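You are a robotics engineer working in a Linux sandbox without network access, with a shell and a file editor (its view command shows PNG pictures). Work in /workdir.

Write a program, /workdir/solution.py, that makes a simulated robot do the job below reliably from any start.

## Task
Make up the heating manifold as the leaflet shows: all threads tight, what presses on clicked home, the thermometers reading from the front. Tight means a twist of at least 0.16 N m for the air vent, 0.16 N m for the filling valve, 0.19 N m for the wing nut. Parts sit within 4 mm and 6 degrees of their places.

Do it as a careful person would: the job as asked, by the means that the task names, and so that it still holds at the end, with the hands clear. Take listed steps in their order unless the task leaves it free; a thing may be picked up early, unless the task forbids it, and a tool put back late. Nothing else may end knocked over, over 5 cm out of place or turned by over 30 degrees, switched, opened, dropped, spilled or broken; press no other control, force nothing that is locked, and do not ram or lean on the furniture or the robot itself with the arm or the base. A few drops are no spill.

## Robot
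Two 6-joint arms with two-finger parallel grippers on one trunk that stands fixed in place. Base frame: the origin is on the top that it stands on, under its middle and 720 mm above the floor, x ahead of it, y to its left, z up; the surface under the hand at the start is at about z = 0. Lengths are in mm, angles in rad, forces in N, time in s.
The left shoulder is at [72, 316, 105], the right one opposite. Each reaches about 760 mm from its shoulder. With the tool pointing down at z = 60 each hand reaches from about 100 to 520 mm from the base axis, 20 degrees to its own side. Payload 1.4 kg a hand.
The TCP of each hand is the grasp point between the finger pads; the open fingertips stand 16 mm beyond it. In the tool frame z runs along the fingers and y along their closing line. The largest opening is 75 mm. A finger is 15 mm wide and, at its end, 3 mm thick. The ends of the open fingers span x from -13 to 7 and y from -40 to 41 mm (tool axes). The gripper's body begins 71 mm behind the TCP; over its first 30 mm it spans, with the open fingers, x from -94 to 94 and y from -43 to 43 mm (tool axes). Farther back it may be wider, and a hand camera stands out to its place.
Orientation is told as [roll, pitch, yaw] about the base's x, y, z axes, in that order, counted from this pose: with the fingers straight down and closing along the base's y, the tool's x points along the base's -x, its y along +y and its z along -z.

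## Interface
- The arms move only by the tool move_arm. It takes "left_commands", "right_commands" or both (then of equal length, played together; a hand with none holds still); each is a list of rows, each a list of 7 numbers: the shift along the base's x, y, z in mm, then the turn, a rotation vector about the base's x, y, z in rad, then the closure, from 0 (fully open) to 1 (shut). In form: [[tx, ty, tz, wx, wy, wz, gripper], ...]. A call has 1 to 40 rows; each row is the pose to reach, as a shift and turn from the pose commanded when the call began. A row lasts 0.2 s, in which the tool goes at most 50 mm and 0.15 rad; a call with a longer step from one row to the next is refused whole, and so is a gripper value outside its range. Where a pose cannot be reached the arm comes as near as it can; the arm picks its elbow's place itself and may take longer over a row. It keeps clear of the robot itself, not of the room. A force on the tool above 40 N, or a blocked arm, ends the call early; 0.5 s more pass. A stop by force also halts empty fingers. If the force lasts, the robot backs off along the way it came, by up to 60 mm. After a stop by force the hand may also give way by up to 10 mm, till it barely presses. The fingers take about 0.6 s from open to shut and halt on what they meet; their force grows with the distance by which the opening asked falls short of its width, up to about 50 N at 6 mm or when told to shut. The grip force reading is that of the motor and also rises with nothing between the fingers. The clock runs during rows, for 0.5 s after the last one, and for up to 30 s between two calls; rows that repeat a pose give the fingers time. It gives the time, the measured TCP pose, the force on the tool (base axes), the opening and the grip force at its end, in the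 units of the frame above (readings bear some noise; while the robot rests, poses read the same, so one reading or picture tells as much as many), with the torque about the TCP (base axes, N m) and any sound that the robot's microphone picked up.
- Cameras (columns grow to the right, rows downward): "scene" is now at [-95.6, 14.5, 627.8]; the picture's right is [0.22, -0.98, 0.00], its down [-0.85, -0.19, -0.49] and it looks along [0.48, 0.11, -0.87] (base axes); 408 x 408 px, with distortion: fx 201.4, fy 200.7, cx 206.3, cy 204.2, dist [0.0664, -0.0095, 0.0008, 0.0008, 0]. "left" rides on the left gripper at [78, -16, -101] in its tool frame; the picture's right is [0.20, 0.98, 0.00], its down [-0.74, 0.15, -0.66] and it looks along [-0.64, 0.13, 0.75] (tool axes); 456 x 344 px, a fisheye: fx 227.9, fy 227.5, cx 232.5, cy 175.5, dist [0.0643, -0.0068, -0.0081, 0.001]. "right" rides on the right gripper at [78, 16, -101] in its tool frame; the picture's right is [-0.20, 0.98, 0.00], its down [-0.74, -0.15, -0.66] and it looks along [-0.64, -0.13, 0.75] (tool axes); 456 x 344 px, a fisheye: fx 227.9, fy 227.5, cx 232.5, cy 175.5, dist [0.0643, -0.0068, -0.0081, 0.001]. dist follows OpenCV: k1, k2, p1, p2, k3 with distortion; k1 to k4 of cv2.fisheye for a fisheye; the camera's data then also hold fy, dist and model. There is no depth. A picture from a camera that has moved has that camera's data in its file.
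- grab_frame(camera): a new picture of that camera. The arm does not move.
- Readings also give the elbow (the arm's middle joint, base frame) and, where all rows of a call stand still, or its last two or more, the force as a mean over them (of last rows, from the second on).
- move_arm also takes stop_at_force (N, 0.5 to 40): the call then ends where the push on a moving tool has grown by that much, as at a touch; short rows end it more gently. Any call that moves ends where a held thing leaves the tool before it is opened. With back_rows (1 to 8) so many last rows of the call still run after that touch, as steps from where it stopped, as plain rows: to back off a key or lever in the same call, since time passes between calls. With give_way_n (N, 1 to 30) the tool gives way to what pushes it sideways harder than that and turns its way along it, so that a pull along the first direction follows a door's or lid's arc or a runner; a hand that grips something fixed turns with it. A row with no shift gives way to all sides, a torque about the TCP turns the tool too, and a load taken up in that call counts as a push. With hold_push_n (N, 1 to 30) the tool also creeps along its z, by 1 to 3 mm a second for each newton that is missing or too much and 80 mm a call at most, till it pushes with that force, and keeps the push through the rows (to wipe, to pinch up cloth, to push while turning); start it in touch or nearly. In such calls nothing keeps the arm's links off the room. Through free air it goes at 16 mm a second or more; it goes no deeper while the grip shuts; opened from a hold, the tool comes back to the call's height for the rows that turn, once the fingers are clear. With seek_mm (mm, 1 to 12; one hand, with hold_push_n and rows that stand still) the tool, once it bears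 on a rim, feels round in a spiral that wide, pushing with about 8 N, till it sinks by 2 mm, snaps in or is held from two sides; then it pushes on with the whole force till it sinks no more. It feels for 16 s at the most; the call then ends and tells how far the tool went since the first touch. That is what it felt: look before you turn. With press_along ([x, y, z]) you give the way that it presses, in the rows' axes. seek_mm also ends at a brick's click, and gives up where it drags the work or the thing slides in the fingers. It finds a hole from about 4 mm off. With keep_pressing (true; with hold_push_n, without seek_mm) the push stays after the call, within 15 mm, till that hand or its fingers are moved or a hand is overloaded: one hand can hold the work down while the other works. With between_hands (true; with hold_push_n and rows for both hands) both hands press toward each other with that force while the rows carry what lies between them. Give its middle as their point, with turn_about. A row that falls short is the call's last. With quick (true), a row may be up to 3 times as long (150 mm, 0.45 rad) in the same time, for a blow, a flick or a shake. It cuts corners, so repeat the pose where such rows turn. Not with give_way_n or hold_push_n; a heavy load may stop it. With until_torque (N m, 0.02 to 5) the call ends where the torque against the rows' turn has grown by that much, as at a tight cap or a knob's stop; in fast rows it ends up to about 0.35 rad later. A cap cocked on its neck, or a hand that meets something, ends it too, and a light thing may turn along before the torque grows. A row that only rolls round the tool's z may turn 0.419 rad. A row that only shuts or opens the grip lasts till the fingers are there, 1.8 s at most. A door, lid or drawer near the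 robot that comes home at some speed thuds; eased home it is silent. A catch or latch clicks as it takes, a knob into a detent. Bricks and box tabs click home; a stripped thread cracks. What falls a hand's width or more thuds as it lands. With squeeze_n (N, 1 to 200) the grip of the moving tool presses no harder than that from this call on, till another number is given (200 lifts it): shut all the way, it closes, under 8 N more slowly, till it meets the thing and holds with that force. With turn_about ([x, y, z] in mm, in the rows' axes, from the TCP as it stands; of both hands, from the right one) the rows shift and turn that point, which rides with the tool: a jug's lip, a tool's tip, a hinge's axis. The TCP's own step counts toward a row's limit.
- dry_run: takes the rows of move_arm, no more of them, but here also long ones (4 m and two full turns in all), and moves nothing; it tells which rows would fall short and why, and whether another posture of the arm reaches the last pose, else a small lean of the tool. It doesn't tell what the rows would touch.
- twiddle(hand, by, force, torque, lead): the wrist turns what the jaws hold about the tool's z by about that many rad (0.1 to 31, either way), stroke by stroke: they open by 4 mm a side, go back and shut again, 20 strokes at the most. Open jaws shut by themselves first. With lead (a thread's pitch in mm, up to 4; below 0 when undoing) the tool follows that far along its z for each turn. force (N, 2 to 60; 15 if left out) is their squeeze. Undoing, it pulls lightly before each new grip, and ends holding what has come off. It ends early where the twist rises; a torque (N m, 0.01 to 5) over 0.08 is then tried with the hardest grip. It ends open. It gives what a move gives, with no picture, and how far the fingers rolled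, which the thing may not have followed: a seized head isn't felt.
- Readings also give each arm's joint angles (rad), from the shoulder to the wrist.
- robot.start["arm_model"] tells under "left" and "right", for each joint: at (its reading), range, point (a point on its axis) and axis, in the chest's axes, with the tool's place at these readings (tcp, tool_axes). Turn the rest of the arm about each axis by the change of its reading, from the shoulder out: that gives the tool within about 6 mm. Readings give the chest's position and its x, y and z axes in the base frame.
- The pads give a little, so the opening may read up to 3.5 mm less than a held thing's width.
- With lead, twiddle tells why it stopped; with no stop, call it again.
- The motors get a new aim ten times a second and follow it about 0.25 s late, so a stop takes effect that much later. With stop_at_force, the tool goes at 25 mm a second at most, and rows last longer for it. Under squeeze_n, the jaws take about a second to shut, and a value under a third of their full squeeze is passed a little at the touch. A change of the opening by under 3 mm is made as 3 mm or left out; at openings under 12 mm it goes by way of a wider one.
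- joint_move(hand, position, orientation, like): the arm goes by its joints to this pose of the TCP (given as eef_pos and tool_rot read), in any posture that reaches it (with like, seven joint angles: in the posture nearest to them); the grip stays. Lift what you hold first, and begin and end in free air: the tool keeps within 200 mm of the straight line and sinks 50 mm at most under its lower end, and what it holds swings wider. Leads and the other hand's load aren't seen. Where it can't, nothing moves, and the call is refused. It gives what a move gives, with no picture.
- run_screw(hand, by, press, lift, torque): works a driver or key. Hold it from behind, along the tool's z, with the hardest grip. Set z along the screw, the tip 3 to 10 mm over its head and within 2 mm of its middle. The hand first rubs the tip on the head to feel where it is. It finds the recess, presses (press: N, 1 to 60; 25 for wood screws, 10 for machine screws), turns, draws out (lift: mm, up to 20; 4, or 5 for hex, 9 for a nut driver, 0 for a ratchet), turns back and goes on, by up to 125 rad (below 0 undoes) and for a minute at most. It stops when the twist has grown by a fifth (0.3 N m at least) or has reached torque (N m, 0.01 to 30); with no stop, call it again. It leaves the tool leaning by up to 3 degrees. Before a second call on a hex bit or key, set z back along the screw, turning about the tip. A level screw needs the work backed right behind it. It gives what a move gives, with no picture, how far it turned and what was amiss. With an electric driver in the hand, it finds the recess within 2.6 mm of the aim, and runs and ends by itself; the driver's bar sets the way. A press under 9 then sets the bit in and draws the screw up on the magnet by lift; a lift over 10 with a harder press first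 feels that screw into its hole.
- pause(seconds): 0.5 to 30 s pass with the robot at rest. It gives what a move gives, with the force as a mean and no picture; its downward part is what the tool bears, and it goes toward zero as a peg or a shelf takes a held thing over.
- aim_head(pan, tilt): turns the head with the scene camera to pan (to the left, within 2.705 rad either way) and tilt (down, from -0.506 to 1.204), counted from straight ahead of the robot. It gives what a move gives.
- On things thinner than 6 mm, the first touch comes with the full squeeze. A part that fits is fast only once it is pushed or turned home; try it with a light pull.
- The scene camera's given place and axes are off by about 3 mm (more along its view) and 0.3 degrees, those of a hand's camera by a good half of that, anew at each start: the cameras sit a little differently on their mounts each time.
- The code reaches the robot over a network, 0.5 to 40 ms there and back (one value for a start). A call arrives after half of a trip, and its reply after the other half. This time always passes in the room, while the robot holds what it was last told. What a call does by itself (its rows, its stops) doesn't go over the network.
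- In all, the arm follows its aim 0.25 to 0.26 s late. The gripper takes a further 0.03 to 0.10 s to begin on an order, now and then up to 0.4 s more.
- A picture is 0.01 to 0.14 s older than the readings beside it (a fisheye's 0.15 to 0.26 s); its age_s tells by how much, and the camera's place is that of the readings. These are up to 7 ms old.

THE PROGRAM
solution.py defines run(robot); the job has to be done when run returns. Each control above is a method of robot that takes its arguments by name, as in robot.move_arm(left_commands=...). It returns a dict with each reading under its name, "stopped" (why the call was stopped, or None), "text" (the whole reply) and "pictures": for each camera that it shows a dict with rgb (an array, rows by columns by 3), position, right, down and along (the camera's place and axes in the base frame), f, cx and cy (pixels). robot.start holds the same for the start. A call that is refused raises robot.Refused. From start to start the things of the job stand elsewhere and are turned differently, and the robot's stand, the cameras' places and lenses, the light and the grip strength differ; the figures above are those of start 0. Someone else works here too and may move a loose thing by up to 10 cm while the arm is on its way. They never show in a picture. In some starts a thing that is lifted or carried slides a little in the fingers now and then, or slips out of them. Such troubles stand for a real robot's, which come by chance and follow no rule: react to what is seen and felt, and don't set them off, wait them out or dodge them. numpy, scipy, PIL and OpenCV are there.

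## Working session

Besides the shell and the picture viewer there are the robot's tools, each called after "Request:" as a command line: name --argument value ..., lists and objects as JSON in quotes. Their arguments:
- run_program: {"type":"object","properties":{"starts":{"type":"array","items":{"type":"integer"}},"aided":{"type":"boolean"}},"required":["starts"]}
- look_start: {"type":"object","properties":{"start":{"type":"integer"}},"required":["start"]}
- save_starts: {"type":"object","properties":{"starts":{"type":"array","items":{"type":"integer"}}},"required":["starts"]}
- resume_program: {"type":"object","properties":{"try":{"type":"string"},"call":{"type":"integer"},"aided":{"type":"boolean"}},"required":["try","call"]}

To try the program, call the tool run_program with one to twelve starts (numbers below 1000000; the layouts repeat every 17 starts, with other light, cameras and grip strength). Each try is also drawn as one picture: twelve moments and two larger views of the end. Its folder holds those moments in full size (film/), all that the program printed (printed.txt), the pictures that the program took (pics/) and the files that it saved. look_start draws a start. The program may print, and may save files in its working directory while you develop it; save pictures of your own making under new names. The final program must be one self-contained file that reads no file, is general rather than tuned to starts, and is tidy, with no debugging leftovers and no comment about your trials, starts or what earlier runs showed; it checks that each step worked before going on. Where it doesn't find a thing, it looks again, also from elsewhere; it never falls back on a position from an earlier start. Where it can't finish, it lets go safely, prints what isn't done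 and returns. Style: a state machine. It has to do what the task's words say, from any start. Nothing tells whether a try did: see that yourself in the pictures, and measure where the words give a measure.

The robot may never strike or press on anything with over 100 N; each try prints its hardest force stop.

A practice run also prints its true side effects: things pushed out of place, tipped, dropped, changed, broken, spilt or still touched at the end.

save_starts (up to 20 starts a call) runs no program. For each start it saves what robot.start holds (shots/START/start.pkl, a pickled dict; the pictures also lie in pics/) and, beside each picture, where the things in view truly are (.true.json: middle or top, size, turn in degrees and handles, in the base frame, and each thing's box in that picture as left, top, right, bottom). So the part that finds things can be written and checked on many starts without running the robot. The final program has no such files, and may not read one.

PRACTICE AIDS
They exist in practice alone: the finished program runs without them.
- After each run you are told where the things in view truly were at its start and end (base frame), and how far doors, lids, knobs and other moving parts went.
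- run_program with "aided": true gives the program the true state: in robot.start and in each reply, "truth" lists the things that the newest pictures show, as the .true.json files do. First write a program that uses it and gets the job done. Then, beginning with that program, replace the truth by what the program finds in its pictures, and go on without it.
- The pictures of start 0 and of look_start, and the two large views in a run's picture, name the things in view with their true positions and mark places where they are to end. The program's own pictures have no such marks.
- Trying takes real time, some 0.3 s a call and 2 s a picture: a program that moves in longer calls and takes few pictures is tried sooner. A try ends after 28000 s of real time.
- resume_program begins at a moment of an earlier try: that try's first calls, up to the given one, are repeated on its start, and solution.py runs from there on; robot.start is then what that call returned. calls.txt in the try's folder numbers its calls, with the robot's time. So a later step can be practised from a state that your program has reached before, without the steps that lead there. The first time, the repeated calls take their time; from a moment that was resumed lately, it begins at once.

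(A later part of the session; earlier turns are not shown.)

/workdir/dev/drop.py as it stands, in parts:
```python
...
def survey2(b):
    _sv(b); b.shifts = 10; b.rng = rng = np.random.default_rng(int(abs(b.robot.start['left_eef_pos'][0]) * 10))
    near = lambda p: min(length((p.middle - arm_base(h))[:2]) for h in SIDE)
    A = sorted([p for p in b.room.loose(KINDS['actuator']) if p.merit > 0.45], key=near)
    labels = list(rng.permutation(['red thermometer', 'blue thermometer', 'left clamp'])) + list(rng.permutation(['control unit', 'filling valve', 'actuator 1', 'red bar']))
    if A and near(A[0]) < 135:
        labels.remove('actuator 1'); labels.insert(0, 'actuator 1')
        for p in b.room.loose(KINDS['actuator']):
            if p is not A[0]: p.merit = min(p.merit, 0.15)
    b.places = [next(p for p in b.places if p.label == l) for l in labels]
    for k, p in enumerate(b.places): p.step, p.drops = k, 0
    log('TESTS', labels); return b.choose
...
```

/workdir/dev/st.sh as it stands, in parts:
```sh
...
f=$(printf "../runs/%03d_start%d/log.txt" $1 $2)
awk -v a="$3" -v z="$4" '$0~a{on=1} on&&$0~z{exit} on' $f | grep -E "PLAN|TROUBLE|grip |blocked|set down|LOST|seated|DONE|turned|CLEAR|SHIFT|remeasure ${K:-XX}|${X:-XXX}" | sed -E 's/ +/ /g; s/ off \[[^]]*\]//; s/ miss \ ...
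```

```bash
cd /workdir && awk '$1>=950 && $1<=1024' runs/021_start53/log.txt | sed 's/np.float64//g; s/array//g; s/thermometer/th/g' | cut -c1-220; cat src/h_plan.py
```

```text
 950 799    LOST blue th on edge [130 100 0] [('blue th on edge', ([129.,  91.,  20.]), (0.63))]
 950 799 STATE clear
 950 799 STATE choose
 950 826 PLAN blue th [129 90.8 20.1] merit 0.631 left cost 3.7012472 final False tilt 0.654
 950 826 STATE pick2
 967 833    forms [('blue th on edge', (0.61), (0.6))]
 967 833    remeasure blue th on edge q 0.614 first 0.614 hidden False n 29.4 moved [-0.4 -2.9 0.6|0.001 0.003 -0.006]
 970 834     ! move_arm stopped in row 10 (left hand): the force on the tool passed its limit at 44 N (the readings are from after the stop) (hand on the robot's body); the commanded pose is now the measured one
 970 834 TROUBLE the left arm was stopped (stopped in row 10 (left hand): the force on the tool passed its limit at 44 N (the readings are from after the stop) (hand on the robot's body); the commanded pose is now the me
 970 834 STATE recover
 975 837 STATE clear
 975 837 STATE choose
 975 864 PLAN blue th [129 87.9 20.7] merit 0.631 left cost 3.6982625 final False tilt 0.651
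 975 864 STATE pick2
 978 868    forms [('blue th on edge', (0.62), (1.2))]
 978 868    remeasure blue th on edge q 0.617 first 0.617 hidden False n 29.3 moved [-9.1 4.0 0.7|-0.014 0.003 -3.134]
 978 868 TROUBLE the blue th on edge lies otherwise than thought
 978 868 STATE recover
 978 868 STATE clear
 978 868 STATE choose
 978 916 PLAN blue th [120 91.8 21.4] merit 0.631 right cost 7.6498594 final False tilt 0.006
 978 916 STATE pick2
 996 923    forms [('blue th on edge', (0.82), (0.3))]
 996 923    remeasure blue th on edge q 0.819 first 0.819 hidden False n 58.1 moved [3.9 2.1 -1.5|-0.013 0.001 -3.133]
 996 923 TROUBLE the blue th on edge lies otherwise than thought
 996 923 STATE recover
 996 923 STATE clear
 996 923 STATE choose
 996 951 PLAN blue th [124 93.9 19.8] merit 0.819 left cost 3.6960769 final False tilt 0.653
 996 951 STATE pick2
1013 958    forms [('blue th on edge', (0.58), (0.3))]
1013 958    remeasure blue th on edge q 0.576 first 0.576 hidden False n 16.8 moved [4.8 -6.8 -0.0|0.000 0.002 -0.018]
1016 959     ! move_arm stopped in row 10 (left hand): the force on the tool passed its limit at 46 N (the readings are from after the stop) (hand on the robot's body); the commanded pose is now the measured one
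1016 959 TROUBLE the left arm was stopped (stopped in row 10 (left hand): the force on the tool passed its limit at 46 N (the readings are from after the stop) (hand on the robot's body); the commanded pose is now the me
1016 959 STATE recover
1021 962 STATE clear
1021 962 STATE choose
1021 990 PLAN blue th [129 87.1 19.8] merit 0.819 left cost 3.6977854 final False tilt 0.651
1021 990 STATE pick2
1024 994    forms [('blue th on edge', (0.6), (1.1))]
1024 994    remeasure blue th on edge q 0.605 first 0.605 hidden False n 34.7 moved [1.4 1.3 1.4|0.000 0.003 0.028]


# ------------------------------------------------------------------------------------------- planning

HOVER = 45.0
REGRASP_COST = 4.0
BENCH_HALF = 530.0


class Move:
    """One pick and place: the arm, the part, the number of the grasp and the opening before it.

    stops are the poses in which the part may be set down on the bench; they are None if it goes to its place.
    """

    def __init__(self, arm, part, number, opening, stops, cost):
        self.arm, self.part, self.number, self.opening, self.stops, self.cost = arm, part, number, opening, stops, cost


def load_points(arm):
    return None if arm.load is None else apply(arm.held, arm.load.kind.hull)


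def column(arm, T, heights):
    """The postures with the tool at these heights above T."""
    return arm.near_joints(np.array([shift(z=h) @ T for h in heights]))


def posture_cost(arm, T):
    """How awkward it is to work with the tool at T; infinite where the arm can't."""
    q = arm.joints(T)
    room = leeway(q)
    return np.where(room > 0.04, 1.5 * ramp(-room, -0.2, -0.04) ** 2 + ramp(-q[..., 2], -0.85, -0.4) ** 2
                    + 2 * (1 + T[..., 2, 2]), np.inf)


def bench_cost(kind, T, numbers=slice(None)):
    """For grasps of a part that rests at T: how near the hand comes to the bench, and how lopsided it holds.

    A nut that lies on its barrel may have rolled onto one wing; only upright fingers then meet both wings.
    """
    tools, widths, loose = T @ kind.grasps[numbers], kind.widths[numbers], kind.loose[numbers]
    cost = np.full(len(tools), np.inf)
    suited = np.where(loose, abs(T[2, 2] - kind.rests[-1][2, 2]) < 0.5, np.abs(tools[:, 2, 1]) < (0.55 if kind.round else 0.2))
    index = np.nonzero(suited & (tools[:, 2, 2] < -0.4))[0]
    for width in np.unique(widths[index]):
        some = index[widths[index] == width]
        balls = hand_balls('right', round(min(width + 16, OPEN)))
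        height = apply(tools[some], balls[:, :3])[..., 2] - balls[:, 3]
        tips, body = height[:, balls[:, 2] > -12].min(1), height[:, balls[:, 2] <= -12].min(1)
        fits = (tips > (0.5 if kind.round else -1.5)) & (body > 2.5)
        cost[some] = np.where(fits, 2 * ramp(-body, -14, -2.5) ** 2 + ramp(-tips, -3, 0), np.inf)
    rolls = not kind.round and abs(T[2, 2]) < 0.2
    cost += np.where(loose, 4 + 3 * rolls + np.maximum(widths - kind.widths[0], 0) / 25, 6 * rolls * ramp(tools[:, 2, 2], -0.92, -0.72))
    return cost + 8 * tools[:, 2, 1] ** 2


def view_cost(T):
    """How poorly the camera tells where a part lies between the fingers, when it looks along the bench."""
    return 2 * ramp(-T[..., 2, :3] @ unit(CAMERA * (1, 0, 1)), -0.55, -0.2) ** 2


def failure_cost(part, arm, tools):
    """How often the arm has failed to get hold of the part with its tool turned much like each of these."""
    return sum((3.0 * (np.linalg.norm(tools[:, :3, :3] - tool[:3, :3], axis=(1, 2)) < 0.5)
                for hand, tool in part.failures if hand == arm.hand), np.zeros(len(tools)))


def mount_cost(arm, kind, T):
    """Adds to posture_cost: pressing and turning need the wrist above the work, and turning needs it wound back."""
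    cost = posture_cost(arm, T) + 1.5 * ramp(-arm.joints(T)[..., 2], -0.95, -0.5) ** 2
    if kind.joint != 'lay':
        wrist = TOOL * T[..., :2, 2] + (kind.joint == 'press') * TOOL_OFFSET * T[..., :2, 0]
        cost = cost + (np.linalg.norm(wrist, axis=-1) / 55) ** 4
    if kind.joint == 'screw':
        cost = cost + 0.4 * (SIDE[arm.hand] * arm.joints(T)[..., 5] - LOWEST[5])
    return cost


class Planner:
    """Chooses grasps, places to set a part down on the way, and paths."""

    def __init__(self, room):
        self.room, self.barred = room, []
        self.random = np.random.default_rng(1)
        self.views = self.random.uniform([-1.5, -0.6, 0.6, 0.0, 0.8, -1.9], [1.7, 1.1, 2.3, 1.45, 2.34, 1.9], (24000, 6))

    def route(self, arm, goal, opening, beyond=()):
        """A clear path to the posture goal, or None. The robot's guard has to pass it, and the postures beyond it."""
        start, load = arm.q, load_points(arm)
        ends = self.room.clearance(arm, np.array([start, goal]), opening, load=load)
        if ends[1] < 0 or leeway(goal) < 0.02:
            return None
        swing = np.array([550, 550, 450, 300, 250, 130]) + (0 if load is None else np.abs(load).max())
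        marks = np.array([0 * CAMERA, CAMERA])

        def clear(a, b, most, slope):
            """Near either end the gap may be small; it has to grow with the level distance from there."""
            q = np.linspace(a, b, int(np.abs(b - a) @ swing / 22) + 3)
            spots = apply(arm.tool(np.r_[[start, goal], q]), marks)[..., :2]
            away = np.linalg.norm(spots[2:, None] - spots[:2], axis=3).max(2)
            need = np.minimum((np.minimum(ends, 3 + most / 4) - 2 + slope * away).min(1), most)
            return all((self.room.clearance(arm, q[k::4], opening, load=load, most=most + 1) > need[k::4]).all()
                       for k in (2, 0, 1, 3))

        def lifted(q, height, upright):
            return column(arm, arm.tool(q), [height])[0] if upright else arm.raised(q, [height])[0]

        def trials(count):
            yield []
            for level, upright in itertools.product((110, 150, 200, 260), (False, True)):
                up = [lifted(q, max(20.0, level - arm.tool(q)[2, 3]), upright) for q in (start, goal)]
                yield from ([up[1]], [up[0]], up)
            for k in range(count):
                up = [lifted(q, self.random.uniform(20, 160), k % 2) for q in (start, goal)]
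                via = (up[0] + up[1]) / 2 + self.random.normal(0, 1, 6) * (0.35, 0.2, 0.3, 0.3, 0.3, 0.5)
                yield [up[0], via, up[1]]

        refusals = 0
        for most, slope, count in ((30, 0.3, 8), (16, 0.2, 40), (8, 0.06, 40)):
            for vias in trials(count):
                path = [start, *(np.clip(q, LOWEST + 0.05, HIGHEST - 0.05) for q in vias), goal]
                if all(clear(a, b, most, slope) for a, b in zip(path, path[1:])):
                    if arm.would_pass(path[1:] + list(beyond)):
                        return path[1:]
                    refusals += 1
                    if refusals > 6:
                        return None
        return None

    def room_cost(self, arm, T, opening, part, width, present):
        """How tight it is for the hand to come down to T, close to this width on the part and go up again.

        It is infinite where the hand would touch anything; present says whether the part is in the open fingers' way.
        """
        q = arm.raised(arm.joints(T), (0, 15, 30, HOVER))
        if any(other is arm and np.abs(posture - q[0]).max() < 0.2 for other, posture in self.barred):
            return np.inf
        gap = self.room.clearance(arm, q, opening, None if present else part, tips=6.0).min()
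        if gap < 1 or leeway(q).min() < 0.02 or self.room.clearance(arm, q[:2], width, part, tips=6.0).min() < 0.5:
            return np.inf
        return 3 * ramp(-gap, -7, -1) ** 2 + 12 * (present and self.guarded(arm, q[0], opening))

    def guarded(self, arm, q, opening):
        """Whether the hand is so near to the robot itself in this posture that its guard would object."""
        (T, centres), balls = arm.tool(q[None], links=True), hand_balls(arm.hand, round(opening))
        gap = (self.room.robot_gap(arm, apply(T, balls[:, :3]), centres) - balls[:, 3]).min()
        return gap < 55 and not arm.would_reach(arm.raised(q, [-4])[0], opening)

    def best_tool(self, arm, tools, cost, part, width, spares, present=False, most=10):
        """Of these tool poses, each with a cost so far, the one that is best with the room it finds.

        Gives its whole cost, its number and the best opening; that is width and one of the spares, the first if it can.
        """
        best = np.inf, None, None
        for k in np.argsort(cost)[:most]:
            for rank, opening in enumerate(np.minimum(width + np.array(spares), OPEN)):
                if cost[k] + 0.4 * rank < best[0]:
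                    total = cost[k] + 0.4 * rank + self.room_cost(arm, tools[k], opening, part, width, present)
                    best = (total, k, opening) if total < best[0] else best
        return best

    def placing(self, arm, part, targets, grip, width, final, most=24):
        """Of the poses in which the part may be set down with this grasp, the number of the best and its cost."""
        tools = targets @ grip
        cost = mount_cost(arm, part.kind, tools) if final else posture_cost(arm, tools) + 8 * tools[:, 2, 1] ** 2
        cost, k, _ = self.best_tool(arm, tools, cost, part, width, [12], most=most)
        return k, cost

    def margins(self, part, poses):
        """How much room there is to spare around the part in each of these poses on the bench."""
        room = self.room
        hull = apply(poses, part.kind.hull[:16 + int(part.kind.size.max() / 7)])
        gaps = [room.gap(hull.reshape(-1, 3), part, 50.0, bench=False).reshape(hull.shape[:2]), room.from_bars(hull) - 30,
                BENCH_HALF - np.abs(hull[..., 1] - room.plate.pose[1, 3]), hull[..., 0] - 20]
        gaps += [np.linalg.norm(hull[..., :2] - foot[:2], axis=2) - 105 for foot in (*map(arm_base, SIDE), 0 * EX)]
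        return np.min(gaps, (0, 2), initial=50)

    def stations(self, part, rests):
        """Free places on the bench for the part in each of these ways to rest, with a cost for each."""
        kind, room, bulky = part.kind, self.room, part.kind.size.max() > 300
        spots = np.array([(x, y, 0.0) for x in range(130, 531, 25) for y in range(-550, 551, 25)])
        reach = np.min([np.linalg.norm(spots[:, :2] - arm_base(hand)[:2], axis=1) for hand in SIDE], 0)
        gap = np.minimum(room.gap(spots + 20 * EZ, part, 110.0, bench=False), room.from_bars(spots) - 25)
        gap -= kind.size[:2].min() / 2
        keep = (reach > (150 if bulky else 190)) & (reach < 440) & (gap > (7 if bulky else 22)) & room.on_bench(spots)
        spots, poses, costs = spots[keep][np.argsort(-gap[keep])], [], []
        for rest in rests:
            chosen = []
            for yaw in [0] if kind.alike and rest is kind.rests[0] else np.arange(0, 2 * pi, pi / (12 if bulky else 6)):
                T = np.array([shift(*spot) @ spin(EZ, yaw) @ rest for spot in spots]).reshape(-1, 4, 4)
                gap, first = self.margins(part, T), len(chosen)
                for k in np.argsort(-gap, kind='stable'):
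                    if gap[k] > 7 and all(length((T[k] - other)[:2, 3]) > 45 for other, _ in chosen[first:]):
                        chosen.append((T[k], 1.5 * ramp(-gap[k], -50, -14) ** 2 + 3 * ramp(-gap[k], -14, -7)))
            poses.append(np.array([T for T, _ in chosen]).reshape(-1, 4, 4))
            costs += [cost + length((T - part.pose)[:2, 3]) / 600
                      + 3.0 * sum(length((T - stay)[:3, 2:] * (40, 1)) < 30 for stay in part.stays) for T, cost in chosen]
        return poses, np.array(costs)

    def visit_costs(self, kind, poses, families=slice(None)):
        """For each arm, pose (all resting alike) and family of grasps: the cost, were nothing in the way."""
        costs = np.full((len(self.room.arms), len(poses), kind.family.max() + 1), np.inf, np.float32)
        base = bench_cost(kind, poses[0])
        usable = np.nonzero((base < np.inf) & np.isin(kind.family, np.arange(costs.shape[2])[families]))[0]
        for a, arm in enumerate(self.room.arms):
            for some in batches(usable, 1 + 20000 // len(poses)):
                cost = posture_cost(arm, poses[:, None] @ kind.grasps[some]) + base[some]
                for k, family in enumerate(kind.family[some]):
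                    costs[a, :, family] = np.minimum(costs[a, :, family], cost[:, k])
        return costs

    @staticmethod
    def cheapest_way(kind, poses, visits, tolls, mounts, least):
        """The cost and the steps (arm, place, family) from place 0 to the goal (place -1), with least to two stops.

        A part may be stood up leaning a little, that is with the tool placed as for a steeper family.
        """
        steeper = [np.arange(len(kind.steeper))]
        for _ in kind.leaning_costs[1:]:
            steeper.append(kind.steeper[steeper[-1]])
        steeper, lying = np.array(steeper), poses[:, 2, 2] < 0.7
        extra = np.where(np.outer(lying, kind.leaning_costs), np.inf, kind.leaning_costs)
        drops, onward, values = visits, [mounts], []
        for families, cost in zip(steeper[1:], np.float32(extra.T[1:])):
            drops = np.minimum(drops, visits[..., families] + cost[:, None])
        for _ in range(2):
            values.append(np.float32((visits + onward[-1][:, None]).min((0, 2)) + tolls))
            onward.append((drops + values[-1][:, None]).min(1))
        totals = [(visits[:, 0] + cost).min() if stops >= least else np.inf for stops, cost in enumerate(onward)]
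        steps, place = [], 0
        for stops in range(int(np.argmin(totals)), -1, -1):
            a, family = np.unravel_index(np.argmin(visits[:, place] + onward[stops]), mounts.shape)
            steps.append((a, place, family))
            place = int(np.argmin(drops[a, :, family] + values[stops - 1])) if stops else -1
            lean = np.argmin(visits[a, place, steeper[:, family]] + extra[place]) if stops else 0
            steps.append((a, place, steeper[lean, family]))
        return min(totals), steps

    def plan(self, part, goal, least=0):
        """The next move that takes a part toward its goal with at least so many stops, or that tips a fallen one; or None."""
        kind = part.kind
        if kind is kind.proper:
            return self.first_move(part, goal @ kind.turns, least)
        (poses,), costs = self.stations(part, [kind.outcome])
        poses = poses[np.argsort(costs)[:max(40, len(costs) // 2)], None]
        for tip in kind.tips * (len(poses) > 0):
            goals = (poses @ tip @ kind.turns).reshape(-1, 4, 4)
            move = self.first_move(part, goals, 0)
            if move is not None:
                move.stops = goals if move.stops is None else move.stops
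                return move
        return None

    def first_move(self, part, goals, least):
        """The first move on the part's cheapest way to one of the goals, or None.

        The way is first sought as if nothing stood about; then the room at each of its steps is checked.
        The longer the search goes on, the more it favours the steps that it has checked.
        """
        kind, arms = part.kind, self.room.arms
        poses, tolls, loose = part.pose[None], np.array([np.inf]), kind.loose[kind.first]
        mounts = np.full((len(arms), len(loose)), np.inf, np.float32)
        mounts[:, ~loose] = [mount_cost(arm, kind, goals[:, None] @ kind.grasps[kind.first[~loose]]).min(0) for arm in arms]
        visits, checked, widened = self.visit_costs(kind, poses), {}, False
        for attempt in range(700):
            doubt = np.full(visits.shape, 0.25 + attempt / 100, np.float32)
            for step in checked:
                if step[1] >= 0:
                    doubt[step] = 0
            total, steps = self.cheapest_way(kind, poses, visits + doubt, tolls, mounts, least)
            if total > REGRASP_COST + 2 and not widened:
                stations, costs = self.stations(part, kind.rests)
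                start = np.where(loose, visits[:, 0].min(0), 0)
                useful = start <= min(np.sort(start[loose])[:60].max(initial=0), 99)
                visits = np.concatenate([visits] + [self.visit_costs(kind, T, useful) for T in stations if len(T)], 1)
                poses, tolls, widened = np.concatenate([poses] + stations), np.r_[tolls, costs + REGRASP_COST], True
                continue
            if total == np.inf:
                break
            unchecked = [step for step in steps if step not in checked]
            if not unchecked:
                (a, _, _), (_, place, family) = steps[:2]
                number, opening = checked[steps[0]]
                tools = poses[place] @ kind.grasps[kind.family == family]
                return Move(arms[a], part, number, opening, None if place < 0 else tools @ inverse(kind.grasps[number]), total)
            a, place, family = step = unchecked[0]
            members, width = np.nonzero(kind.family == family)[0], kind.widths[kind.first[family]]
            if place < 0:
                checked[step], mounts[a, family] = self.placing(arms[a], part, goals, kind.grasps[members[0]], width,
                                                                kind is kind.proper)
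                continue
            tools = poses[place] @ kind.grasps[members]
            cost = posture_cost(arms[a], tools) + bench_cost(kind, poses[place], members)
            if place == 0:
                cost = cost + view_cost(tools) + failure_cost(part, arms[a], tools)
            part.pose = poses[place]
            visits[a, place, family], k, opening = self.best_tool(arms[a], tools, cost, part, width, [22, 14], True)
            part.pose = poses[0]
            checked[step] = None if k is None else (members[k], opening)
        return None

    def viewpoints(self, arm, picture, points):
        """Postures in free air, and for each how well its camera would see each of the points (0 to 1)."""
        T = arm.tool(self.views)
        camera = T @ arm.mount
        keep = (T[:, 2, 3] > 135) & (T[:, 2, 2] < -0.55) & (camera[:, 2, 3] > 190) & (camera[:, 2, 3] < 330)
        sweep, sight = Sweep(picture, []), []
        sweep.open = cv2.erode(sweep.open.astype(np.uint8), np.ones((11, 11), np.uint8), borderValue=0) > 0
        for some in batches(camera[keep], 200):
            p = apply(inverse(some), points).astype(np.float32)
            distance = np.linalg.norm(p, axis=2)
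            steep = (some[:, 2, 3, None] - points[:, 2]) / distance
            sight.append(np.float32(sweep.shows(picture.pixels(p)) * ramp(-distance, -440, -310) * ramp(steep, 0.45, 0.65)))
        return self.views[keep], np.concatenate(sight)
```

```bash
cd /workdir && cat src/f_arm.py src/e_kin.py; cat dev/logger.py
```

```text
# ---------------------------------------------------------------------------------------------- an arm

STIFFNESS = np.array([80e3, 80e3, 80e3, 10e3, 10e3, 10e3])
FLEX = np.array([1.0, 1.2, 2.5, 5.0, 5.0, 5.0]) * 1e-6
FRICTION = np.array([0.005, 0.008, 0.019, 0.0215, 0.0185, 0.0145])
SCATTER = np.array([0.0013, 0.008, 0.008, 0.003, 0.0022, 0.0025])
PLAY = np.array([0.0025, 0.0015, 0.001, 0.001, 0.001, 0.0015])
SCRUB_PUSH = 4.5
USUAL_ERROR = np.r_[np.zeros(6), 0, 0, -4, 0, -0.018, 0, 0.005, 0.008, 0.008]
ERROR_SPREAD = np.r_[0.012, 0.015, 0.02, 0.05, 0.035, 0.05, 10, 10, 4, 0.01, 0.008, 0.012, 0.004, 0.008, 0.006]


class Trouble(Exception):
    """A step didn't go as planned; the state machine decides how to go on."""


class NoWay(Trouble):
    """A place can't be come at; the arm is still in free air."""


class Slipped(Trouble):
    """The load has left the fingers."""


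class Barred(Trouble):
    """The robot's own guard has kept the arm from going on."""


class Unseen(Trouble):
    """The manifold is not where it was thought to be."""


def say(*words):
    print(*words, flush=True)


def reported_pose(reply, hand):
    roll, pitch, yaw = reply[hand + '_tool_rot']
    return pose(reply[hand + '_eef_pos'], rotation(yaw * EZ) @ rotation(pitch * EY) @ rotation(roll * EX) @ TOOL_DOWN)


def roll_pitch_yaw(T):
    R = T[:3, :3] @ TOOL_DOWN
    return [math.atan2(R[2, 1], R[2, 2]), -math.asin(R[2, 0]), math.atan2(R[1, 0], R[0, 0])]


class Arm:
    """One arm: its readings, the error of those readings, and moves that allow for the joints' friction.

    Joint angles are as the motors read them; tool poses are true ones. error holds the joints' offsets, the shift
    and turn of the trunk, and the sag of three joints.
    """

    def __init__(self, robot, hand):
        self.robot, self.hand = robot, hand
        self.error, self.sense = USUAL_ERROR.copy(), np.zeros(6)
        self.mount = self.told_mount = inverse(reported_pose(robot.start, hand)) @ Picture(robot.start['pictures'][hand]).pose
        self.q = self.aim = backward(hand, reported_pose(robot.start, hand))
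        self.opening, self.adrift = OPEN, True
        self.load, self.held, self.firm, self.heard = None, None, True, ''
        self.note(robot.start)

    def note(self, reply, aims=()):
        """Takes in the readings after a call that led through these aims."""
        q = refined(self.hand, np.delete(reply[self.hand + '_joint angles'], 2), reported_pose(reply, self.hand), 0.0004)
        middle, band = self.aim_for(q, 0) - q, self.friction(q)
        for aim in aims:
            step = np.clip(self.q, aim - middle - band, aim - middle + band) - self.q
            self.sense, self.q = np.clip(self.sense + step / PLAY, -1, 1), self.q + step
        if not len(aims):
            self.sense = np.clip(self.sense + (q - self.q) / PLAY, -1, 1)
        self.q, self.reply = q, reply
        self.width, self.twist = reply[self.hand + '_width'], reply[self.hand + '_moment'][2]
        self.push = reply.get(self.hand + '_mean force', reply[self.hand + '_force'])[2]
        self.heard += str(reply.get('heard') or '')

    @staticmethod
    def deviation(q, error):
        fore, pitch = np.sin(q[..., 1] + q[..., 2] - CRANK), np.sin(q[..., 1:4].sum(-1))
        sag = np.zeros_like(q)
        sag[..., 1:4] = error[12:] * np.stack([np.sin(q[..., 1]) + 0.6 * fore, fore + 0.33 * pitch, pitch], -1)
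        return error[:6] + sag

    def slackened(self):
        """The joint angles less the play that the last movement has left and the flex under the load."""
        return self.q - PLAY * self.sense - FLEX * self.bearing(self.q)

    def tool(self, q=None, error=None, links=False):
        q, error = self.slackened() if q is None else q, self.error if error is None else error
        T, centres = forward(self.hand, q + self.deviation(q, error), True)
        trunk = self.trunk(error)
        return (trunk @ T, apply(trunk, centres)) if links else trunk @ T

    @staticmethod
    def trunk(error):
        return nudged(shift(z=CHEST), error[6:12]) @ shift(z=-CHEST)

    def joints(self, T):
        q = backward(self.hand, inverse(self.trunk(self.error)) @ T)
        return q - self.deviation(q, self.error)

    def near_joints(self, T):
        """Joint angles that put the TCP at T, with the tool leaning outward where the wrist can't bend far enough."""
        T = np.array(T)
        for _ in range(5):
            q = self.joints(T)
            excess = np.clip(np.maximum(q[..., 3] - HIGHEST[3] + 0.07, 0.2 * (LOWEST[2] + 0.07 - q[..., 2])), 0, 0.3)
            turn = SIDE[self.hand] * q[..., 0]
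            axis = np.cross(np.stack([np.sin(turn), -np.cos(turn), 0 * turn], -1)[..., None, :], -np.eye(3))
            lean = 0.6 * excess[..., None, None]
            T[..., :3, :3] = (np.eye(3) + np.sin(lean) * axis + (1 - np.cos(lean)) * axis @ axis) @ T[..., :3, :3]
        return self.joints(T)

    def rows(self, aims, opening, step=44.0):
        """Rows for move_arm that lead from the present aim through these aims, and the aim of each row."""
        dense = [self.aim]
        for goal in aims:
            for count in itertools.count(1):
                piece = np.linspace(dense[-1], goal, count + 1)
                T = forward(self.hand, piece)
                if (np.linalg.norm(np.diff(T[:, :3, 3], axis=0), axis=1).max() < step
                        and np.linalg.norm(np.diff(T[:, :3, :3], axis=0), axis=(1, 2)).max() < step / 230):
                    break
            dense += list(piece[1:])
        T = forward(self.hand, np.array(dense))
        steps = np.array([difference(A, T[0]) for A in T])
        for before, step in zip(steps, steps[1:]):
            if length(step[3:] - before[3:]) > pi:
                step[3:] -= 2 * pi * unit(step[3:])
        return [[*map(float, step), 1 - opening / OPEN] for step in steps[1:]], dense[1:]

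    def send(self, aims, opening=None, rest=0, step=44.0, **options):
        """Leads the motors' aim through the given joint angles, then lets rest rows pass."""
        self.opening = self.opening if opening is None else float(np.clip(opening, 0, OPEN))
        aims = [np.clip(q, LOWEST + 0.004, HIGHEST - 0.004) for q in aims]
        aims += aims[-1:] * rest
        while aims:
            rows, aims = self.rows(aims, self.opening, step)
            count = next((k for k, row in enumerate(rows) if k == 40 or length(row[3:6]) > 2.9), len(rows))
            self.note(self.robot.move_arm(**{self.hand + '_commands': rows[:count]}, **options), aims[:count])
            if self.reply['stopped'] or 'short' in self.reply['text']:
                self.aim, self.adrift = self.q, True
                why = self.reply['stopped'] or 'it fell short'
                sort = Slipped if 'left the tool' in why else Barred if 'short' in self.reply['text'] else Trouble
                raise sort(f'the {self.hand} arm was stopped ({why})')
            self.aim, aims = aims[count - 1], aims[count:]

    def would_pass(self, path):
        """Whether the robot's own guard lets the arm follow this path."""
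        rows = self.rows(path, self.opening, 70.0)[0]
        rows = rows[::-1][::math.ceil(len(rows) / 40)][::-1]
        try:
            return 'short' not in self.robot.dry_run(**{self.hand + '_commands': rows})['text']
        except self.robot.Refused:
            return False

    def would_reach(self, q, opening):
        """Whether the robot's own guard allows this posture at all."""
        row = [*map(float, difference(forward(self.hand, q), forward(self.hand, self.aim))), 1 - opening / OPEN]
        try:
            return 'no clear posture' not in self.robot.dry_run(**{self.hand + '_commands': [row]})['text']
        except self.robot.Refused:
            return True

    def anchor(self):
        """Sets the motors' aim outright: move_arm only shifts it, and after a stop or a long way it is uncertain."""
        aim = np.clip(self.aim_for(self.q, 0) if self.adrift else self.aim, LOWEST + 0.01, HIGHEST - 0.01)
        T, self.adrift = forward(self.hand, aim), False
        try:
            self.note(self.robot.joint_move(hand=self.hand, position=T[:3, 3].tolist(), orientation=roll_pitch_yaw(T),
                                            like=np.insert(aim, 2, 0).tolist()))
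            self.aim = aim
        except self.robot.Refused as refusal:
            say('trouble:', refusal)

    def back_off(self, height, opening):
        """After a stop: eases off, sets the fingers and goes straight up."""
        self.anchor()
        self.grip(opening)
        self.rise(height)

    def torques(self, q, force, point, torque=(0, 0, 0)):
        """The joints' torques (N mm) with which the tool exerts a force at this point of its own, and a torque."""
        lever = forward(self.hand, q)[:3, :3] @ point
        return jacobian(self.hand, q).T @ np.r_[force, np.cross(lever, force) + torque]

    def lead(self, q, force, point, torque=(0, 0, 0)):
        """How far the aim must run ahead of q for the tool to exert them without moving."""
        return self.torques(q, force, point, torque) * (1 / STIFFNESS + FLEX)

    def bearing(self, q):
        """The joints' torques that carry the load."""
        if self.load is None:
            return np.zeros(6)
        return self.torques(q, self.load.kind.weight * EZ, apply(self.held, self.load.kind.middle))

    def friction(self, q):
        """How far each joint lags behind its aim; at the shoulder this grows with the weight that it bears."""
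        weight = abs(sin(q[1]) + 0.6 * sin(q[1] + q[2] - CRANK) + 0.2 * sin(q[1:4].sum()))
        return FRICTION + np.eye(6)[1] * 0.016 * weight

    def aim_for(self, q, way):
        """The aim that brings the joints to q when they move this way (-1, 0 or 1 each)."""
        band = self.friction(q)
        return q + self.bearing(q) / STIFFNESS + way * band - 0.2 * (band - FRICTION)

    def follow(self, path, opening=None, rest=3, step=44.0, exact=False, halt=0):
        """Moves along a path of postures, each joint's aim running ahead by its lag.

        exact takes that lag up before each leg, and halt is the number of rows for which it waits at each corner.
        """
        aims, last, way = [], self.q, np.zeros(6)
        for q in path:
            q = q + FLEX * self.bearing(q)
            before, way = way, np.where(np.abs(q - last) > 0.004, np.sign(q - last), 0)
            aims += aims[-1:] * halt + [self.aim_for(last, 0.8 * way)] * int(exact and (way != before).any())
            aims.append(self.aim_for(q, way))
            last = q
        self.send(aims, opening, rest, step)

    def jog(self, steps, extra=0.0):
        """A small move of some joints, while the others stay at rest in the middle of their friction."""
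        start, way = self.q, np.sign(steps)
        count = int(np.abs(steps).max() / 0.012) + 2
        self.send([self.aim_for(start + t * steps, way * min(1.0, 0.75 + t)) + t * way * extra
                   for t in np.linspace(0, 1, count)], rest=3)

    def raised(self, q, heights):
        """The postures with the TCP at these heights above that of q; far out, only shoulder and wrist move."""
        start, postures = forward(self.hand, q)[:3, 3], np.tile(q, (len(heights), 1))
        outward = (start - arm_base(self.hand)) * (1, 1, 0)
        if length(outward) < 190:
            return backward(self.hand, np.array([shift(z=h) @ forward(self.hand, q) for h in heights]))
        outward = unit(outward)
        for _ in range(4):
            T, centres = forward(self.hand, postures, True)
            miss = start + np.outer(heights, EZ) - T[:, :3, 3]
            shoulder, knuckle = (T[:, :3, 3] - centres[:, k] for k in (0, 2))
            postures[:, 1] -= miss[:, 2] / np.maximum(shoulder @ outward, 90)
            miss = start - forward(self.hand, postures)[:, :3, 3]
            postures[:, 3] -= miss @ outward / np.maximum(-knuckle[:, 2], 150)
            postures[:, 3] = np.minimum(postures[:, 3], max(q[3], HIGHEST[3] - 0.04))
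        return postures

    def correction(self, goal, point, slack):
        """Joint steps that bring the tool to goal, and the miss that remains if only the shoulder moves.

        point is the tool's point that matters most, slack what may be missed there (3 shifts, 3 turns). The shoulder
        is always free, as it makes the last way down; other joints move only where that is worth their scatter.
        """
        lowered, offset = self.slackened(), shift(*point)
        for _ in range(3):
            lowered[1] += (goal @ offset - self.tool(lowered) @ offset)[2, 3] / self.sink(lowered, point)
        T = self.tool(lowered)
        J = self.rates(lowered, point)
        miss = difference(goal @ offset, T @ offset)
        A, b, best = J / slack[:, None], miss / slack, (np.inf, None)
        for mask in itertools.product((0, 1), (1,), (0, 1), (0, 1), (0, 1), (0, 1)):
            steps = np.linalg.solve((A.T @ A) * np.outer(mask, mask) + np.eye(6) * 50, (A.T @ b) * mask)
            noise = (np.delete(A, 2, 0) * SCATTER * mask)[:, [0, 2, 3, 4, 5]]
            cost = length(b - A @ steps) ** 2 + (noise ** 2).sum() + 0.15 * sum(mask)
            best = min(best, (cost, steps), key=lambda pair: pair[0])
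        return best[1] + lowered - self.slackened(), miss

    def rates(self, q, point):
        """The shift of a point of the tool and the tool's turn for a unit step of each joint."""
        J = jacobian(self.hand, q)
        J[:3] += np.cross(J[3:].T, forward(self.hand, q)[:3, :3] @ point).T
        return J

    def sink(self, q, point):
        """How far a point of the tool moves up for a unit step of the shoulder."""
        T, centres = forward(self.hand, q, True)
        return -max(float((apply(T, point) - centres[0]) @ unit(centres[0] - arm_base(self.hand))), 60.0)

    def approach(self, goal, point, slack, above, opening=None):
        """From over goal, comes straight down till the tool is this far above it."""
        q, height = self.slackened() + self.correction(goal, point, slack)[0], (self.tool() - goal)[2, 3]
        self.follow(self.raised(q, np.linspace(height, above, int(abs(height - above) / 15) + 2)), opening, step=14.0, exact=True)

    def rise(self, height, opening=None):
        heights = np.linspace(0, height, int(height / 12) + 2)[1:]
        self.follow(self.raised(self.slackened(), heights), opening, step=16.0, exact=True)

    def steer(self, goal, point, slack, tries=6):
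        """Trims the posture until lowering the shoulder alone leads to goal. Gives the miss that remains."""
        extra = np.zeros(6)
        for _ in range(tries):
            steps, miss = self.correction(goal, point, slack)
            steps[1], start = 0, self.q
            if not steps.any() or length(miss / slack) < 1:
                return miss
            below = (goal - self.tool(self.slackened() + steps))[2] @ (*point, 1)
            steps[1] = (below > -1) * (below + 3) / self.sink(self.q, point)
            self.jog(steps + PLAY * (np.sign(steps) - self.sense) * (steps != 0), extra)
            stuck = (steps != 0) & ((self.q - start) * np.sign(steps) < 0.4 * np.abs(steps))
            extra = np.where(stuck, extra + 0.18 * FRICTION, extra / 2)
        return self.correction(goal, point, slack)[1]

    def lower(self, height, point, within=1.5):
        """Lowers a point of the tool to this height with the shoulder alone; gives how far above it stays."""
        for attempt in range(3):
            above = apply(self.tool(), point)[2] - height
            if above < within or attempt == 2:
                return above
            self.jog(np.eye(6)[1] * above / -self.sink(self.q, point), 0.005 * attempt)

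    def scrub(self, point, radius, turn, first):
        """Rubs the load to and fro on the rim that it rests on, with the wrist; says whether it has sunk in.

        The strokes form a star of this radius that begins at the heading first; turn is a wiggle about the upright.
        """
        centre, drag, top = self.q, 1.2, None
        J = self.rates(centre, point)
        wrist = np.vstack([np.zeros((3, 3)), np.linalg.pinv(J[[0, 1, 5], 3:] * [[1], [1], [100]], 0.02) * (1, 1, 100)])
        for k in range(11):
            reach = (radius + 0.45 * drag + 0.5) * (k > 0)
            azimuth = first + (k - 1) * 0.8 * pi + (k > 5) * 0.2 * pi
            start, goal = self.q, centre + wrist @ (reach * cos(azimuth), reach * sin(azimuth), turn * (k % 3 - 1))
            goal[:3] = start[:3]
            stroke, way = (J[:3] @ (goal - start)) * (1, 1, 0), np.tanh((goal - start) / 0.003) + np.eye(6)[1]
            force = drag * unit(stroke) * (k > 0) - SCRUB_PUSH * EZ
            lead = self.torques(start, force, point) / STIFFNESS
            self.send([self.aim_for(start + t * (goal - start), way) + lead for t in (0.25, 0.5, 0.75, 1)], rest=1)
            height, short = apply(self.tool(), point)[2], (J[:3] @ (goal - self.q)) @ unit(stroke)
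            log('     scrub', k, 'at', (J[:3] @ (self.q - centre)), 'short', short, 'drag', drag, 'F', self.push)
            top = height if top is None else top
            if height < top - 3:
                break
            drag = float(np.clip(drag + 0.17 * short * (k > 0), 0.3, 7))
        self.send([self.aim_for(np.r_[self.q[:3], centre[3:]], np.eye(6)[1])], rest=2)
        return height < top - 3

    def bear_down(self, point, most):
        """Pushes the load straight down, harder and harder till it is heard to snap home, and eases off again."""
        q = self.q
        for force in np.arange(8, most + 4, 3):
            self.send([self.aim_for(q, 0) + self.lead(q, -force * EZ, point)], rest=3)
            log('     press', force, 'F', self.push, 'z', apply(self.tool(), point)[2], self.heard)
            if self.snapped() or self.push > most:
                break
        q = self.q - FLEX * self.torques(self.q, -force * EZ, point)
        self.send([self.aim_for(q, 0) + self.lead(q, -f * EZ, point) for f in np.linspace(force, 0, 5)], rest=2)

    def snapped(self):
        return 'snap' in self.heard or 'click' in self.heard

    def grip(self, opening):
        self.send([self.aim_for(self.q, 0)], opening, rest=3)

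    def look(self):
        """A picture from the hand's camera, with the camera's true pose and the hand's own shape."""
        picture = Picture(self.robot.grab_frame(camera=self.hand)['pictures'][self.hand])
        self.q = refined(self.hand, self.q, picture.pose @ inverse(self.told_mount), 0.001)
        picture.arm, picture.q, picture.opening = self, self.slackened(), self.width
        picture.update()
        return picture

    def find_mount(self, pictures):
        """Measures where the camera really sits on the hand, from how it sees the fingers."""
        steps = []
        for picture in pictures:
            shape, T = picture.hand[0]
            fit = fit_edges(picture, shape, T, information([2.5] * 3 + [0.003] * 3), ground=ANY, spans=(12, 8, 5, 3, 2))
            if fit.support > 0.7:
                steps.append(difference(inverse(fit.pose), self.mount))
        if steps:
            self.mount = nudged(self.mount, np.median(steps, 0))


class Calibration:
    """Fits the errors of both arms' readings to what their cameras have seen.

    sightings are (picture, Fit) of the plate. landmarks are parts at rest, each with the height of its middle and a
    list of (picture, ray); the rays must meet at that height. The arms share all errors but the joints' offsets.
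    """

    def __init__(self, arms):
        self.arms, self.sightings, self.landmarks = arms, [], []
        self.usual, self.spread = (np.r_[v[:6], v] for v in (USUAL_ERROR, ERROR_SPREAD))
        self.errors = self.usual.copy()

    def share(self, arm, errors):
        first = 6 * self.arms.index(arm)
        return np.r_[errors[first:first + 6], errors[12:]]

    def solve(self, plate):
        steps = self.spread * 1e-3
        for _ in range(3):
            @functools.lru_cache(None)
            def cameras(view):
                return np.array([view.arm.tool(view.q, self.share(view.arm, self.errors + step))
                                 for step in (0, *np.diag(steps))]) @ view.arm.mount

            terms = []
            for view, fit in self.sightings:
                seen = inverse(cameras(view)) @ plate
                J = np.array([difference(T, seen[0]) for T in seen[1:]]).T / steps
                spread = 4 * fit.cov + J[:, :12] @ J[:, :12].T * 0.0015 ** 2 + np.diag([0.2] * 3 + [6e-6] * 3)
                terms.append((J, difference(fit.pose, seen[0]), np.linalg.inv(spread)))
            for height, views in self.landmarks:
                T = np.array([cameras(view) for view, _ in views])
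                rays = np.einsum('neij,nj->nei', T[..., :3, :3], np.array([ray for _, ray in views]))
                p = (T[..., :3, 3] + rays * (height - T[..., 2:3, 3]) / rays[..., 2:])[..., :2]
                for spot in p - p.mean(0):
                    terms.append(((spot[1:] - spot[0]).T / steps, -spot[0], np.eye(2) / 1.3 ** 2))
            matrix = np.diag(1 / self.spread ** 2)
            vector = matrix @ (self.usual - self.errors)
            for J, miss, weight in terms:
                weight = weight / max(1.0, math.sqrt(miss @ weight @ miss / len(miss)) / 2)
                matrix, vector = matrix + J.T @ weight @ J, vector + J.T @ weight @ miss
            self.errors = self.errors + np.linalg.solve(matrix, vector)
        for arm in self.arms:
            arm.error = self.share(arm, self.errors)


# ----------------------------------------------------------------------------------------- kinematics

LOWEST = np.array([-2.583, -1.535, 0.30, -1.535, 0.035, -2.059])
HIGHEST = np.array([3.019, 2.059, 3.054, 1.535, 3.106, 2.059])
UPPER_ARM, FOREARM, CRANK = 264.0, math.hypot(245, 60), math.atan2(60, 245)
WRIST, TOOL, TOOL_OFFSET, CHEST = 74.0, 166.2, 44.0, 105.1


def arm_base(hand):
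    return np.array([60.0, -300.0 * SIDE[hand], CHEST])


def forward(hand, q, links=False):
    """Tool poses for joint angles (..., 6); with links, also shoulder, elbow and the two wrist centres."""
    side, q = SIDE[hand], np.moveaxis(np.asarray(q, float), -1, 0)[..., None]
    radial = np.cos(q[0]) * EX + np.sin(side * q[0]) * EY
    across = np.cos(q[0]) * EY - np.sin(side * q[0]) * EX

    def leaning(angle):
        return np.sin(angle) * radial + np.cos(angle) * EZ

    pitch, swing, roll = q[1] + q[2] + q[3], side * (pi / 2 - q[4]), side * q[5]
    shoulder = arm_base(hand) + 20 * radial
    elbow = shoulder + UPPER_ARM * leaning(q[1])
    knuckle = elbow + FOREARM * leaning(q[1] + q[2] - CRANK)
    wrist = knuckle + WRIST * leaning(pitch)
    z, x = np.cos(swing) * leaning(pitch) + np.sin(swing) * across, leaning(pitch + pi / 2)
    x = np.cos(roll) * x + np.sin(roll) * np.cross(z, x)
    T = np.zeros(z.shape[:-1] + (4, 4))
    T[..., :3, :] = np.stack([x, np.cross(z, x), z, wrist + TOOL * z + TOOL_OFFSET * x], -1)
    T[..., 3, 3] = 1
    return (T, np.stack([shoulder, elbow, knuckle, wrist], -2)) if links else T


def backward(hand, T):
    """Joint angles for tool poses (..., 4, 4); a pose out of reach gives an elbow angle beyond its range."""
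    side, x, z = SIDE[hand], T[..., :3, 0], T[..., :3, 2]
    w = T[..., :3, 3] - TOOL * z - TOOL_OFFSET * x - arm_base(hand)
    turn = np.arctan2(w[..., 1], w[..., 0])
    c, s = np.cos(turn), np.sin(turn)
    swing = np.arcsin(np.clip(c * z[..., 1] - s * z[..., 0], -1, 1))
    pitch = np.arctan2(c * z[..., 0] + s * z[..., 1], z[..., 2]) % (2 * pi)
    u, v = np.hypot(w[..., 0], w[..., 1]) - 20 - WRIST * np.sin(pitch), w[..., 2] - WRIST * np.cos(pitch)
    bend = np.arccos(np.clip((u * u + v * v - UPPER_ARM ** 2 - FOREARM ** 2) / (2 * UPPER_ARM * FOREARM), -1, 1))
    lift = np.arctan2(u, v) - np.arctan2(FOREARM * np.sin(bend), UPPER_ARM + FOREARM * np.cos(bend))
    x0 = np.stack([np.cos(pitch) * c, np.cos(pitch) * s, -np.sin(pitch)], -1)
    roll = np.arctan2((x * np.cross(z, x0)).sum(-1), (x * x0).sum(-1))
    return np.stack([side * turn, lift, bend + CRANK, pitch - lift - bend - CRANK, pi / 2 - side * swing, side * roll], -1)


def leeway(q):
    """How far the nearest joint is from the end of its range."""
    return np.minimum(q - LOWEST, HIGHEST - q).min(-1)


def refined(hand, q, T, spread):
    """The joint angles that best suit two rounded readings: the angles q, good to this spread, and the tool pose T."""
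    scale = np.repeat([0.05, 0.0004], 3)
    J = jacobian(hand, q) / scale[:, None]
    return q + np.linalg.solve(J.T @ J + np.eye(6) / spread ** 2, J.T @ (difference(T, forward(hand, q)) / scale))


def jacobian(hand, q):
    """Shift of the TCP and turn of the tool for a unit step of each joint."""
    T = forward(hand, q + np.vstack([np.zeros(6), np.eye(6) * 1e-5]))
    return np.array([difference(step, T[0]) for step in T[1:]]).T / 1e-5


# ---- development logging
import pickle, time, io, base64, zlib, traceback
np.set_printoptions(precision=3, suppress=True, linewidth=200)
_LOG = open('log.txt', 'w'); _PICS = []; _T0 = time.time(); _ROB = {}
FORMS = {f.name: f for k in KINDS.values() for f in k.forms}
def _fmt(x):
    if isinstance(x, (list, tuple)) and len(x) and all(isinstance(v, (int, float)) for v in x): x = np.array(x, float)
    if isinstance(x, np.ndarray) and x.ndim == 1:
        if len(x) == 6 and np.abs(x[:3]).max() > 0.2: return '[%.1f %.1f %.1f|%.3f %.3f %.3f]' % tuple(x)
        return '[' + ' '.join('%.3g' % round(v, 3) for v in x) + ']'
    return '%.3g' % round(x, 3) if isinstance(x, float) else str(x)
def log(*a):
    _LOG.write('%4.0f %3d ' % (_ROB.get('t', 0), _ROB.get('n', 0)) + ' '.join(map(_fmt, a)) + '\n'); _LOG.flush()
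class Spy:
    def __init__(s, r): s._r = r; s.start = r.start; s.Refused = r.Refused; s.f = open('calls.pkl', 'wb')
    def __getattr__(s, k):
        def call(**kw):
            o = getattr(s._r, k)(**kw); _ROB['n'] = _ROB.get('n', 0) + 1; _ROB['t'] = o.get('t', _ROB.get('t', 0))
            if k == 'grab_frame': _ROB['pic'] = o['pictures'][kw['camera']]
            else:
                pickle.dump((_ROB['n'], k, kw, {a: b for a, b in o.items() if a != 'pictures'}), s.f); s.f.flush()
                odd = [l for l in o['text'].split('\n') if l and not l.startswith(('t:', 'left_', 'right_', 'chest', 'head pan', 'left joints allow', 'right joints allow', 'every row', 'stops so far'))]
                if odd and not (k == 'dry_run' and len(list(kw.values())[0]) == 1): log('    !', k, ' / '.join(odd)[:400])
            return o
        return call
_look = Arm.look; _PF = open('pics.pkl', 'wb')
def look(self):
    p = _look(self); d = dict(_ROB['pic']); d['rgb'] = cv2.imencode('.jpg', d['rgb'][..., ::-1], [cv2.IMWRITE_JPEG_QUALITY, 97, cv2.IMWRITE_JPEG_SAMPLING_FACTOR, cv2.IMWRITE_JPEG_SAMPLING_FACTOR_444])[1]
    pickle.dump(dict(n=_ROB['n'], data=d, pose=p.pose, mount=self.mount, width=self.width, hand=self.hand, q=self.slackened(), held=self.held, load=self.load and self.load.kind.name, state=_ROB['dump']() if 'dump' in _ROB else None), _PF); _PF.flush()
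    return p
Arm.look = look
def dump(b):
    r = b.room
    return dict(plate=r.plate and r.plate.pose, leaflet=r.leaflet and r.leaflet.pose, parts=[(p.kind.name, p.pose, p.merit, p.place and p.place.label, any(p is a.load for a in b.arms)) for p in r.parts],
                arms=[(a.error, a.mount, a.sense, a.q) for a in b.arms], place=b.place and b.place.label)
def checkpoint(b):
    class P(pickle.Pickler):
        def persistent_id(s, o):
            if isinstance(o, type) and globals().get(o.__name__) is o: return ('g', o.__name__)
            if isinstance(o, Kind): return ('k', o.name)
            if isinstance(o, Spy): return ('r', 0)
            if isinstance(o, Planner): return ('p', 0)
            if isinstance(o, Shape):
                if o is LEAFLET: return ('g', 'LEAFLET')
                for k in FORMS.values():
                    if k.shape is o: return ('s', k.name)
            if isinstance(o, np.ndarray) and o.ndim == 3 and o.size > 1e5: return ('z', o.shape)
    f = io.BytesIO(); P(f).dump((b, _ROB['n'])); open('ck_%04d.bin' % _ROB['n'], 'wb').write(zlib.compress(f.getvalue())); log('checkpoint', _ROB['n'])
def restore(robot, blob):
    class U(pickle.Unpickler):
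        def persistent_load(s, i):
            t, v = i
            return globals()[v] if t == 'g' else FORMS[v] if t == 'k' else FORMS[v].shape if t == 's' else robot if t == 'r' else np.broadcast_to(np.float32(0), v) if t == 'z' else None
    b, _ROB['n'] = U(io.BytesIO(zlib.decompress(base64.b64decode(blob)))).load(); b.planner = Planner(b.room); _ROB['dump'] = lambda: dump(b)
    return b
CK = None
MOST_TIME = 7000
def SKIP(b): return ()
_choose, _survey = Job.choose, Job.survey
def survey(b):
    s = _survey(b); pickle.dump(dump(b), open('state.pkl', 'wb'))
    log('SURVEYED', ' '.join('%s(%d,%d)%.2f' % (p.kind.name.split()[-1][:5], *p.middle[:2], p.merit) for p in b.room.parts))
    skip = SKIP(b); log('SKIP', skip); b.ck = -1
    for p in b.places:
        if any(w in p.label for w in skip): p.tries = 1000
    return s
def choose(b):
    n = sum(p.done for p in b.places)
    if n != getattr(b, 'ck', -1): b.ck = n; b.built = None, None; checkpoint(b)
    return _choose(b)
Job.choose, Job.survey = choose, survey
def run(robot):
    b = restore(Spy(robot), CK) if CK else Job(Spy(robot)); _ROB['dump'] = lambda: dump(b); state = b.choose if CK else None
    for _ in range(6):
        try: b.run(state); break
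        except Exception:
            log('EXCEPTION', traceback.format_exc()); b.trouble = None; b.in_a_row += 2; state = b.recover
            if b.place: b.place.tries += 7
    log('END', [p.label for p in b.places if not p.done and p.tries < 1000], 'setbacks', b.setbacks, 'cpu', time.process_time(), 'rss', __import__('resource').getrusage(0).ru_maxrss // 1024)
```

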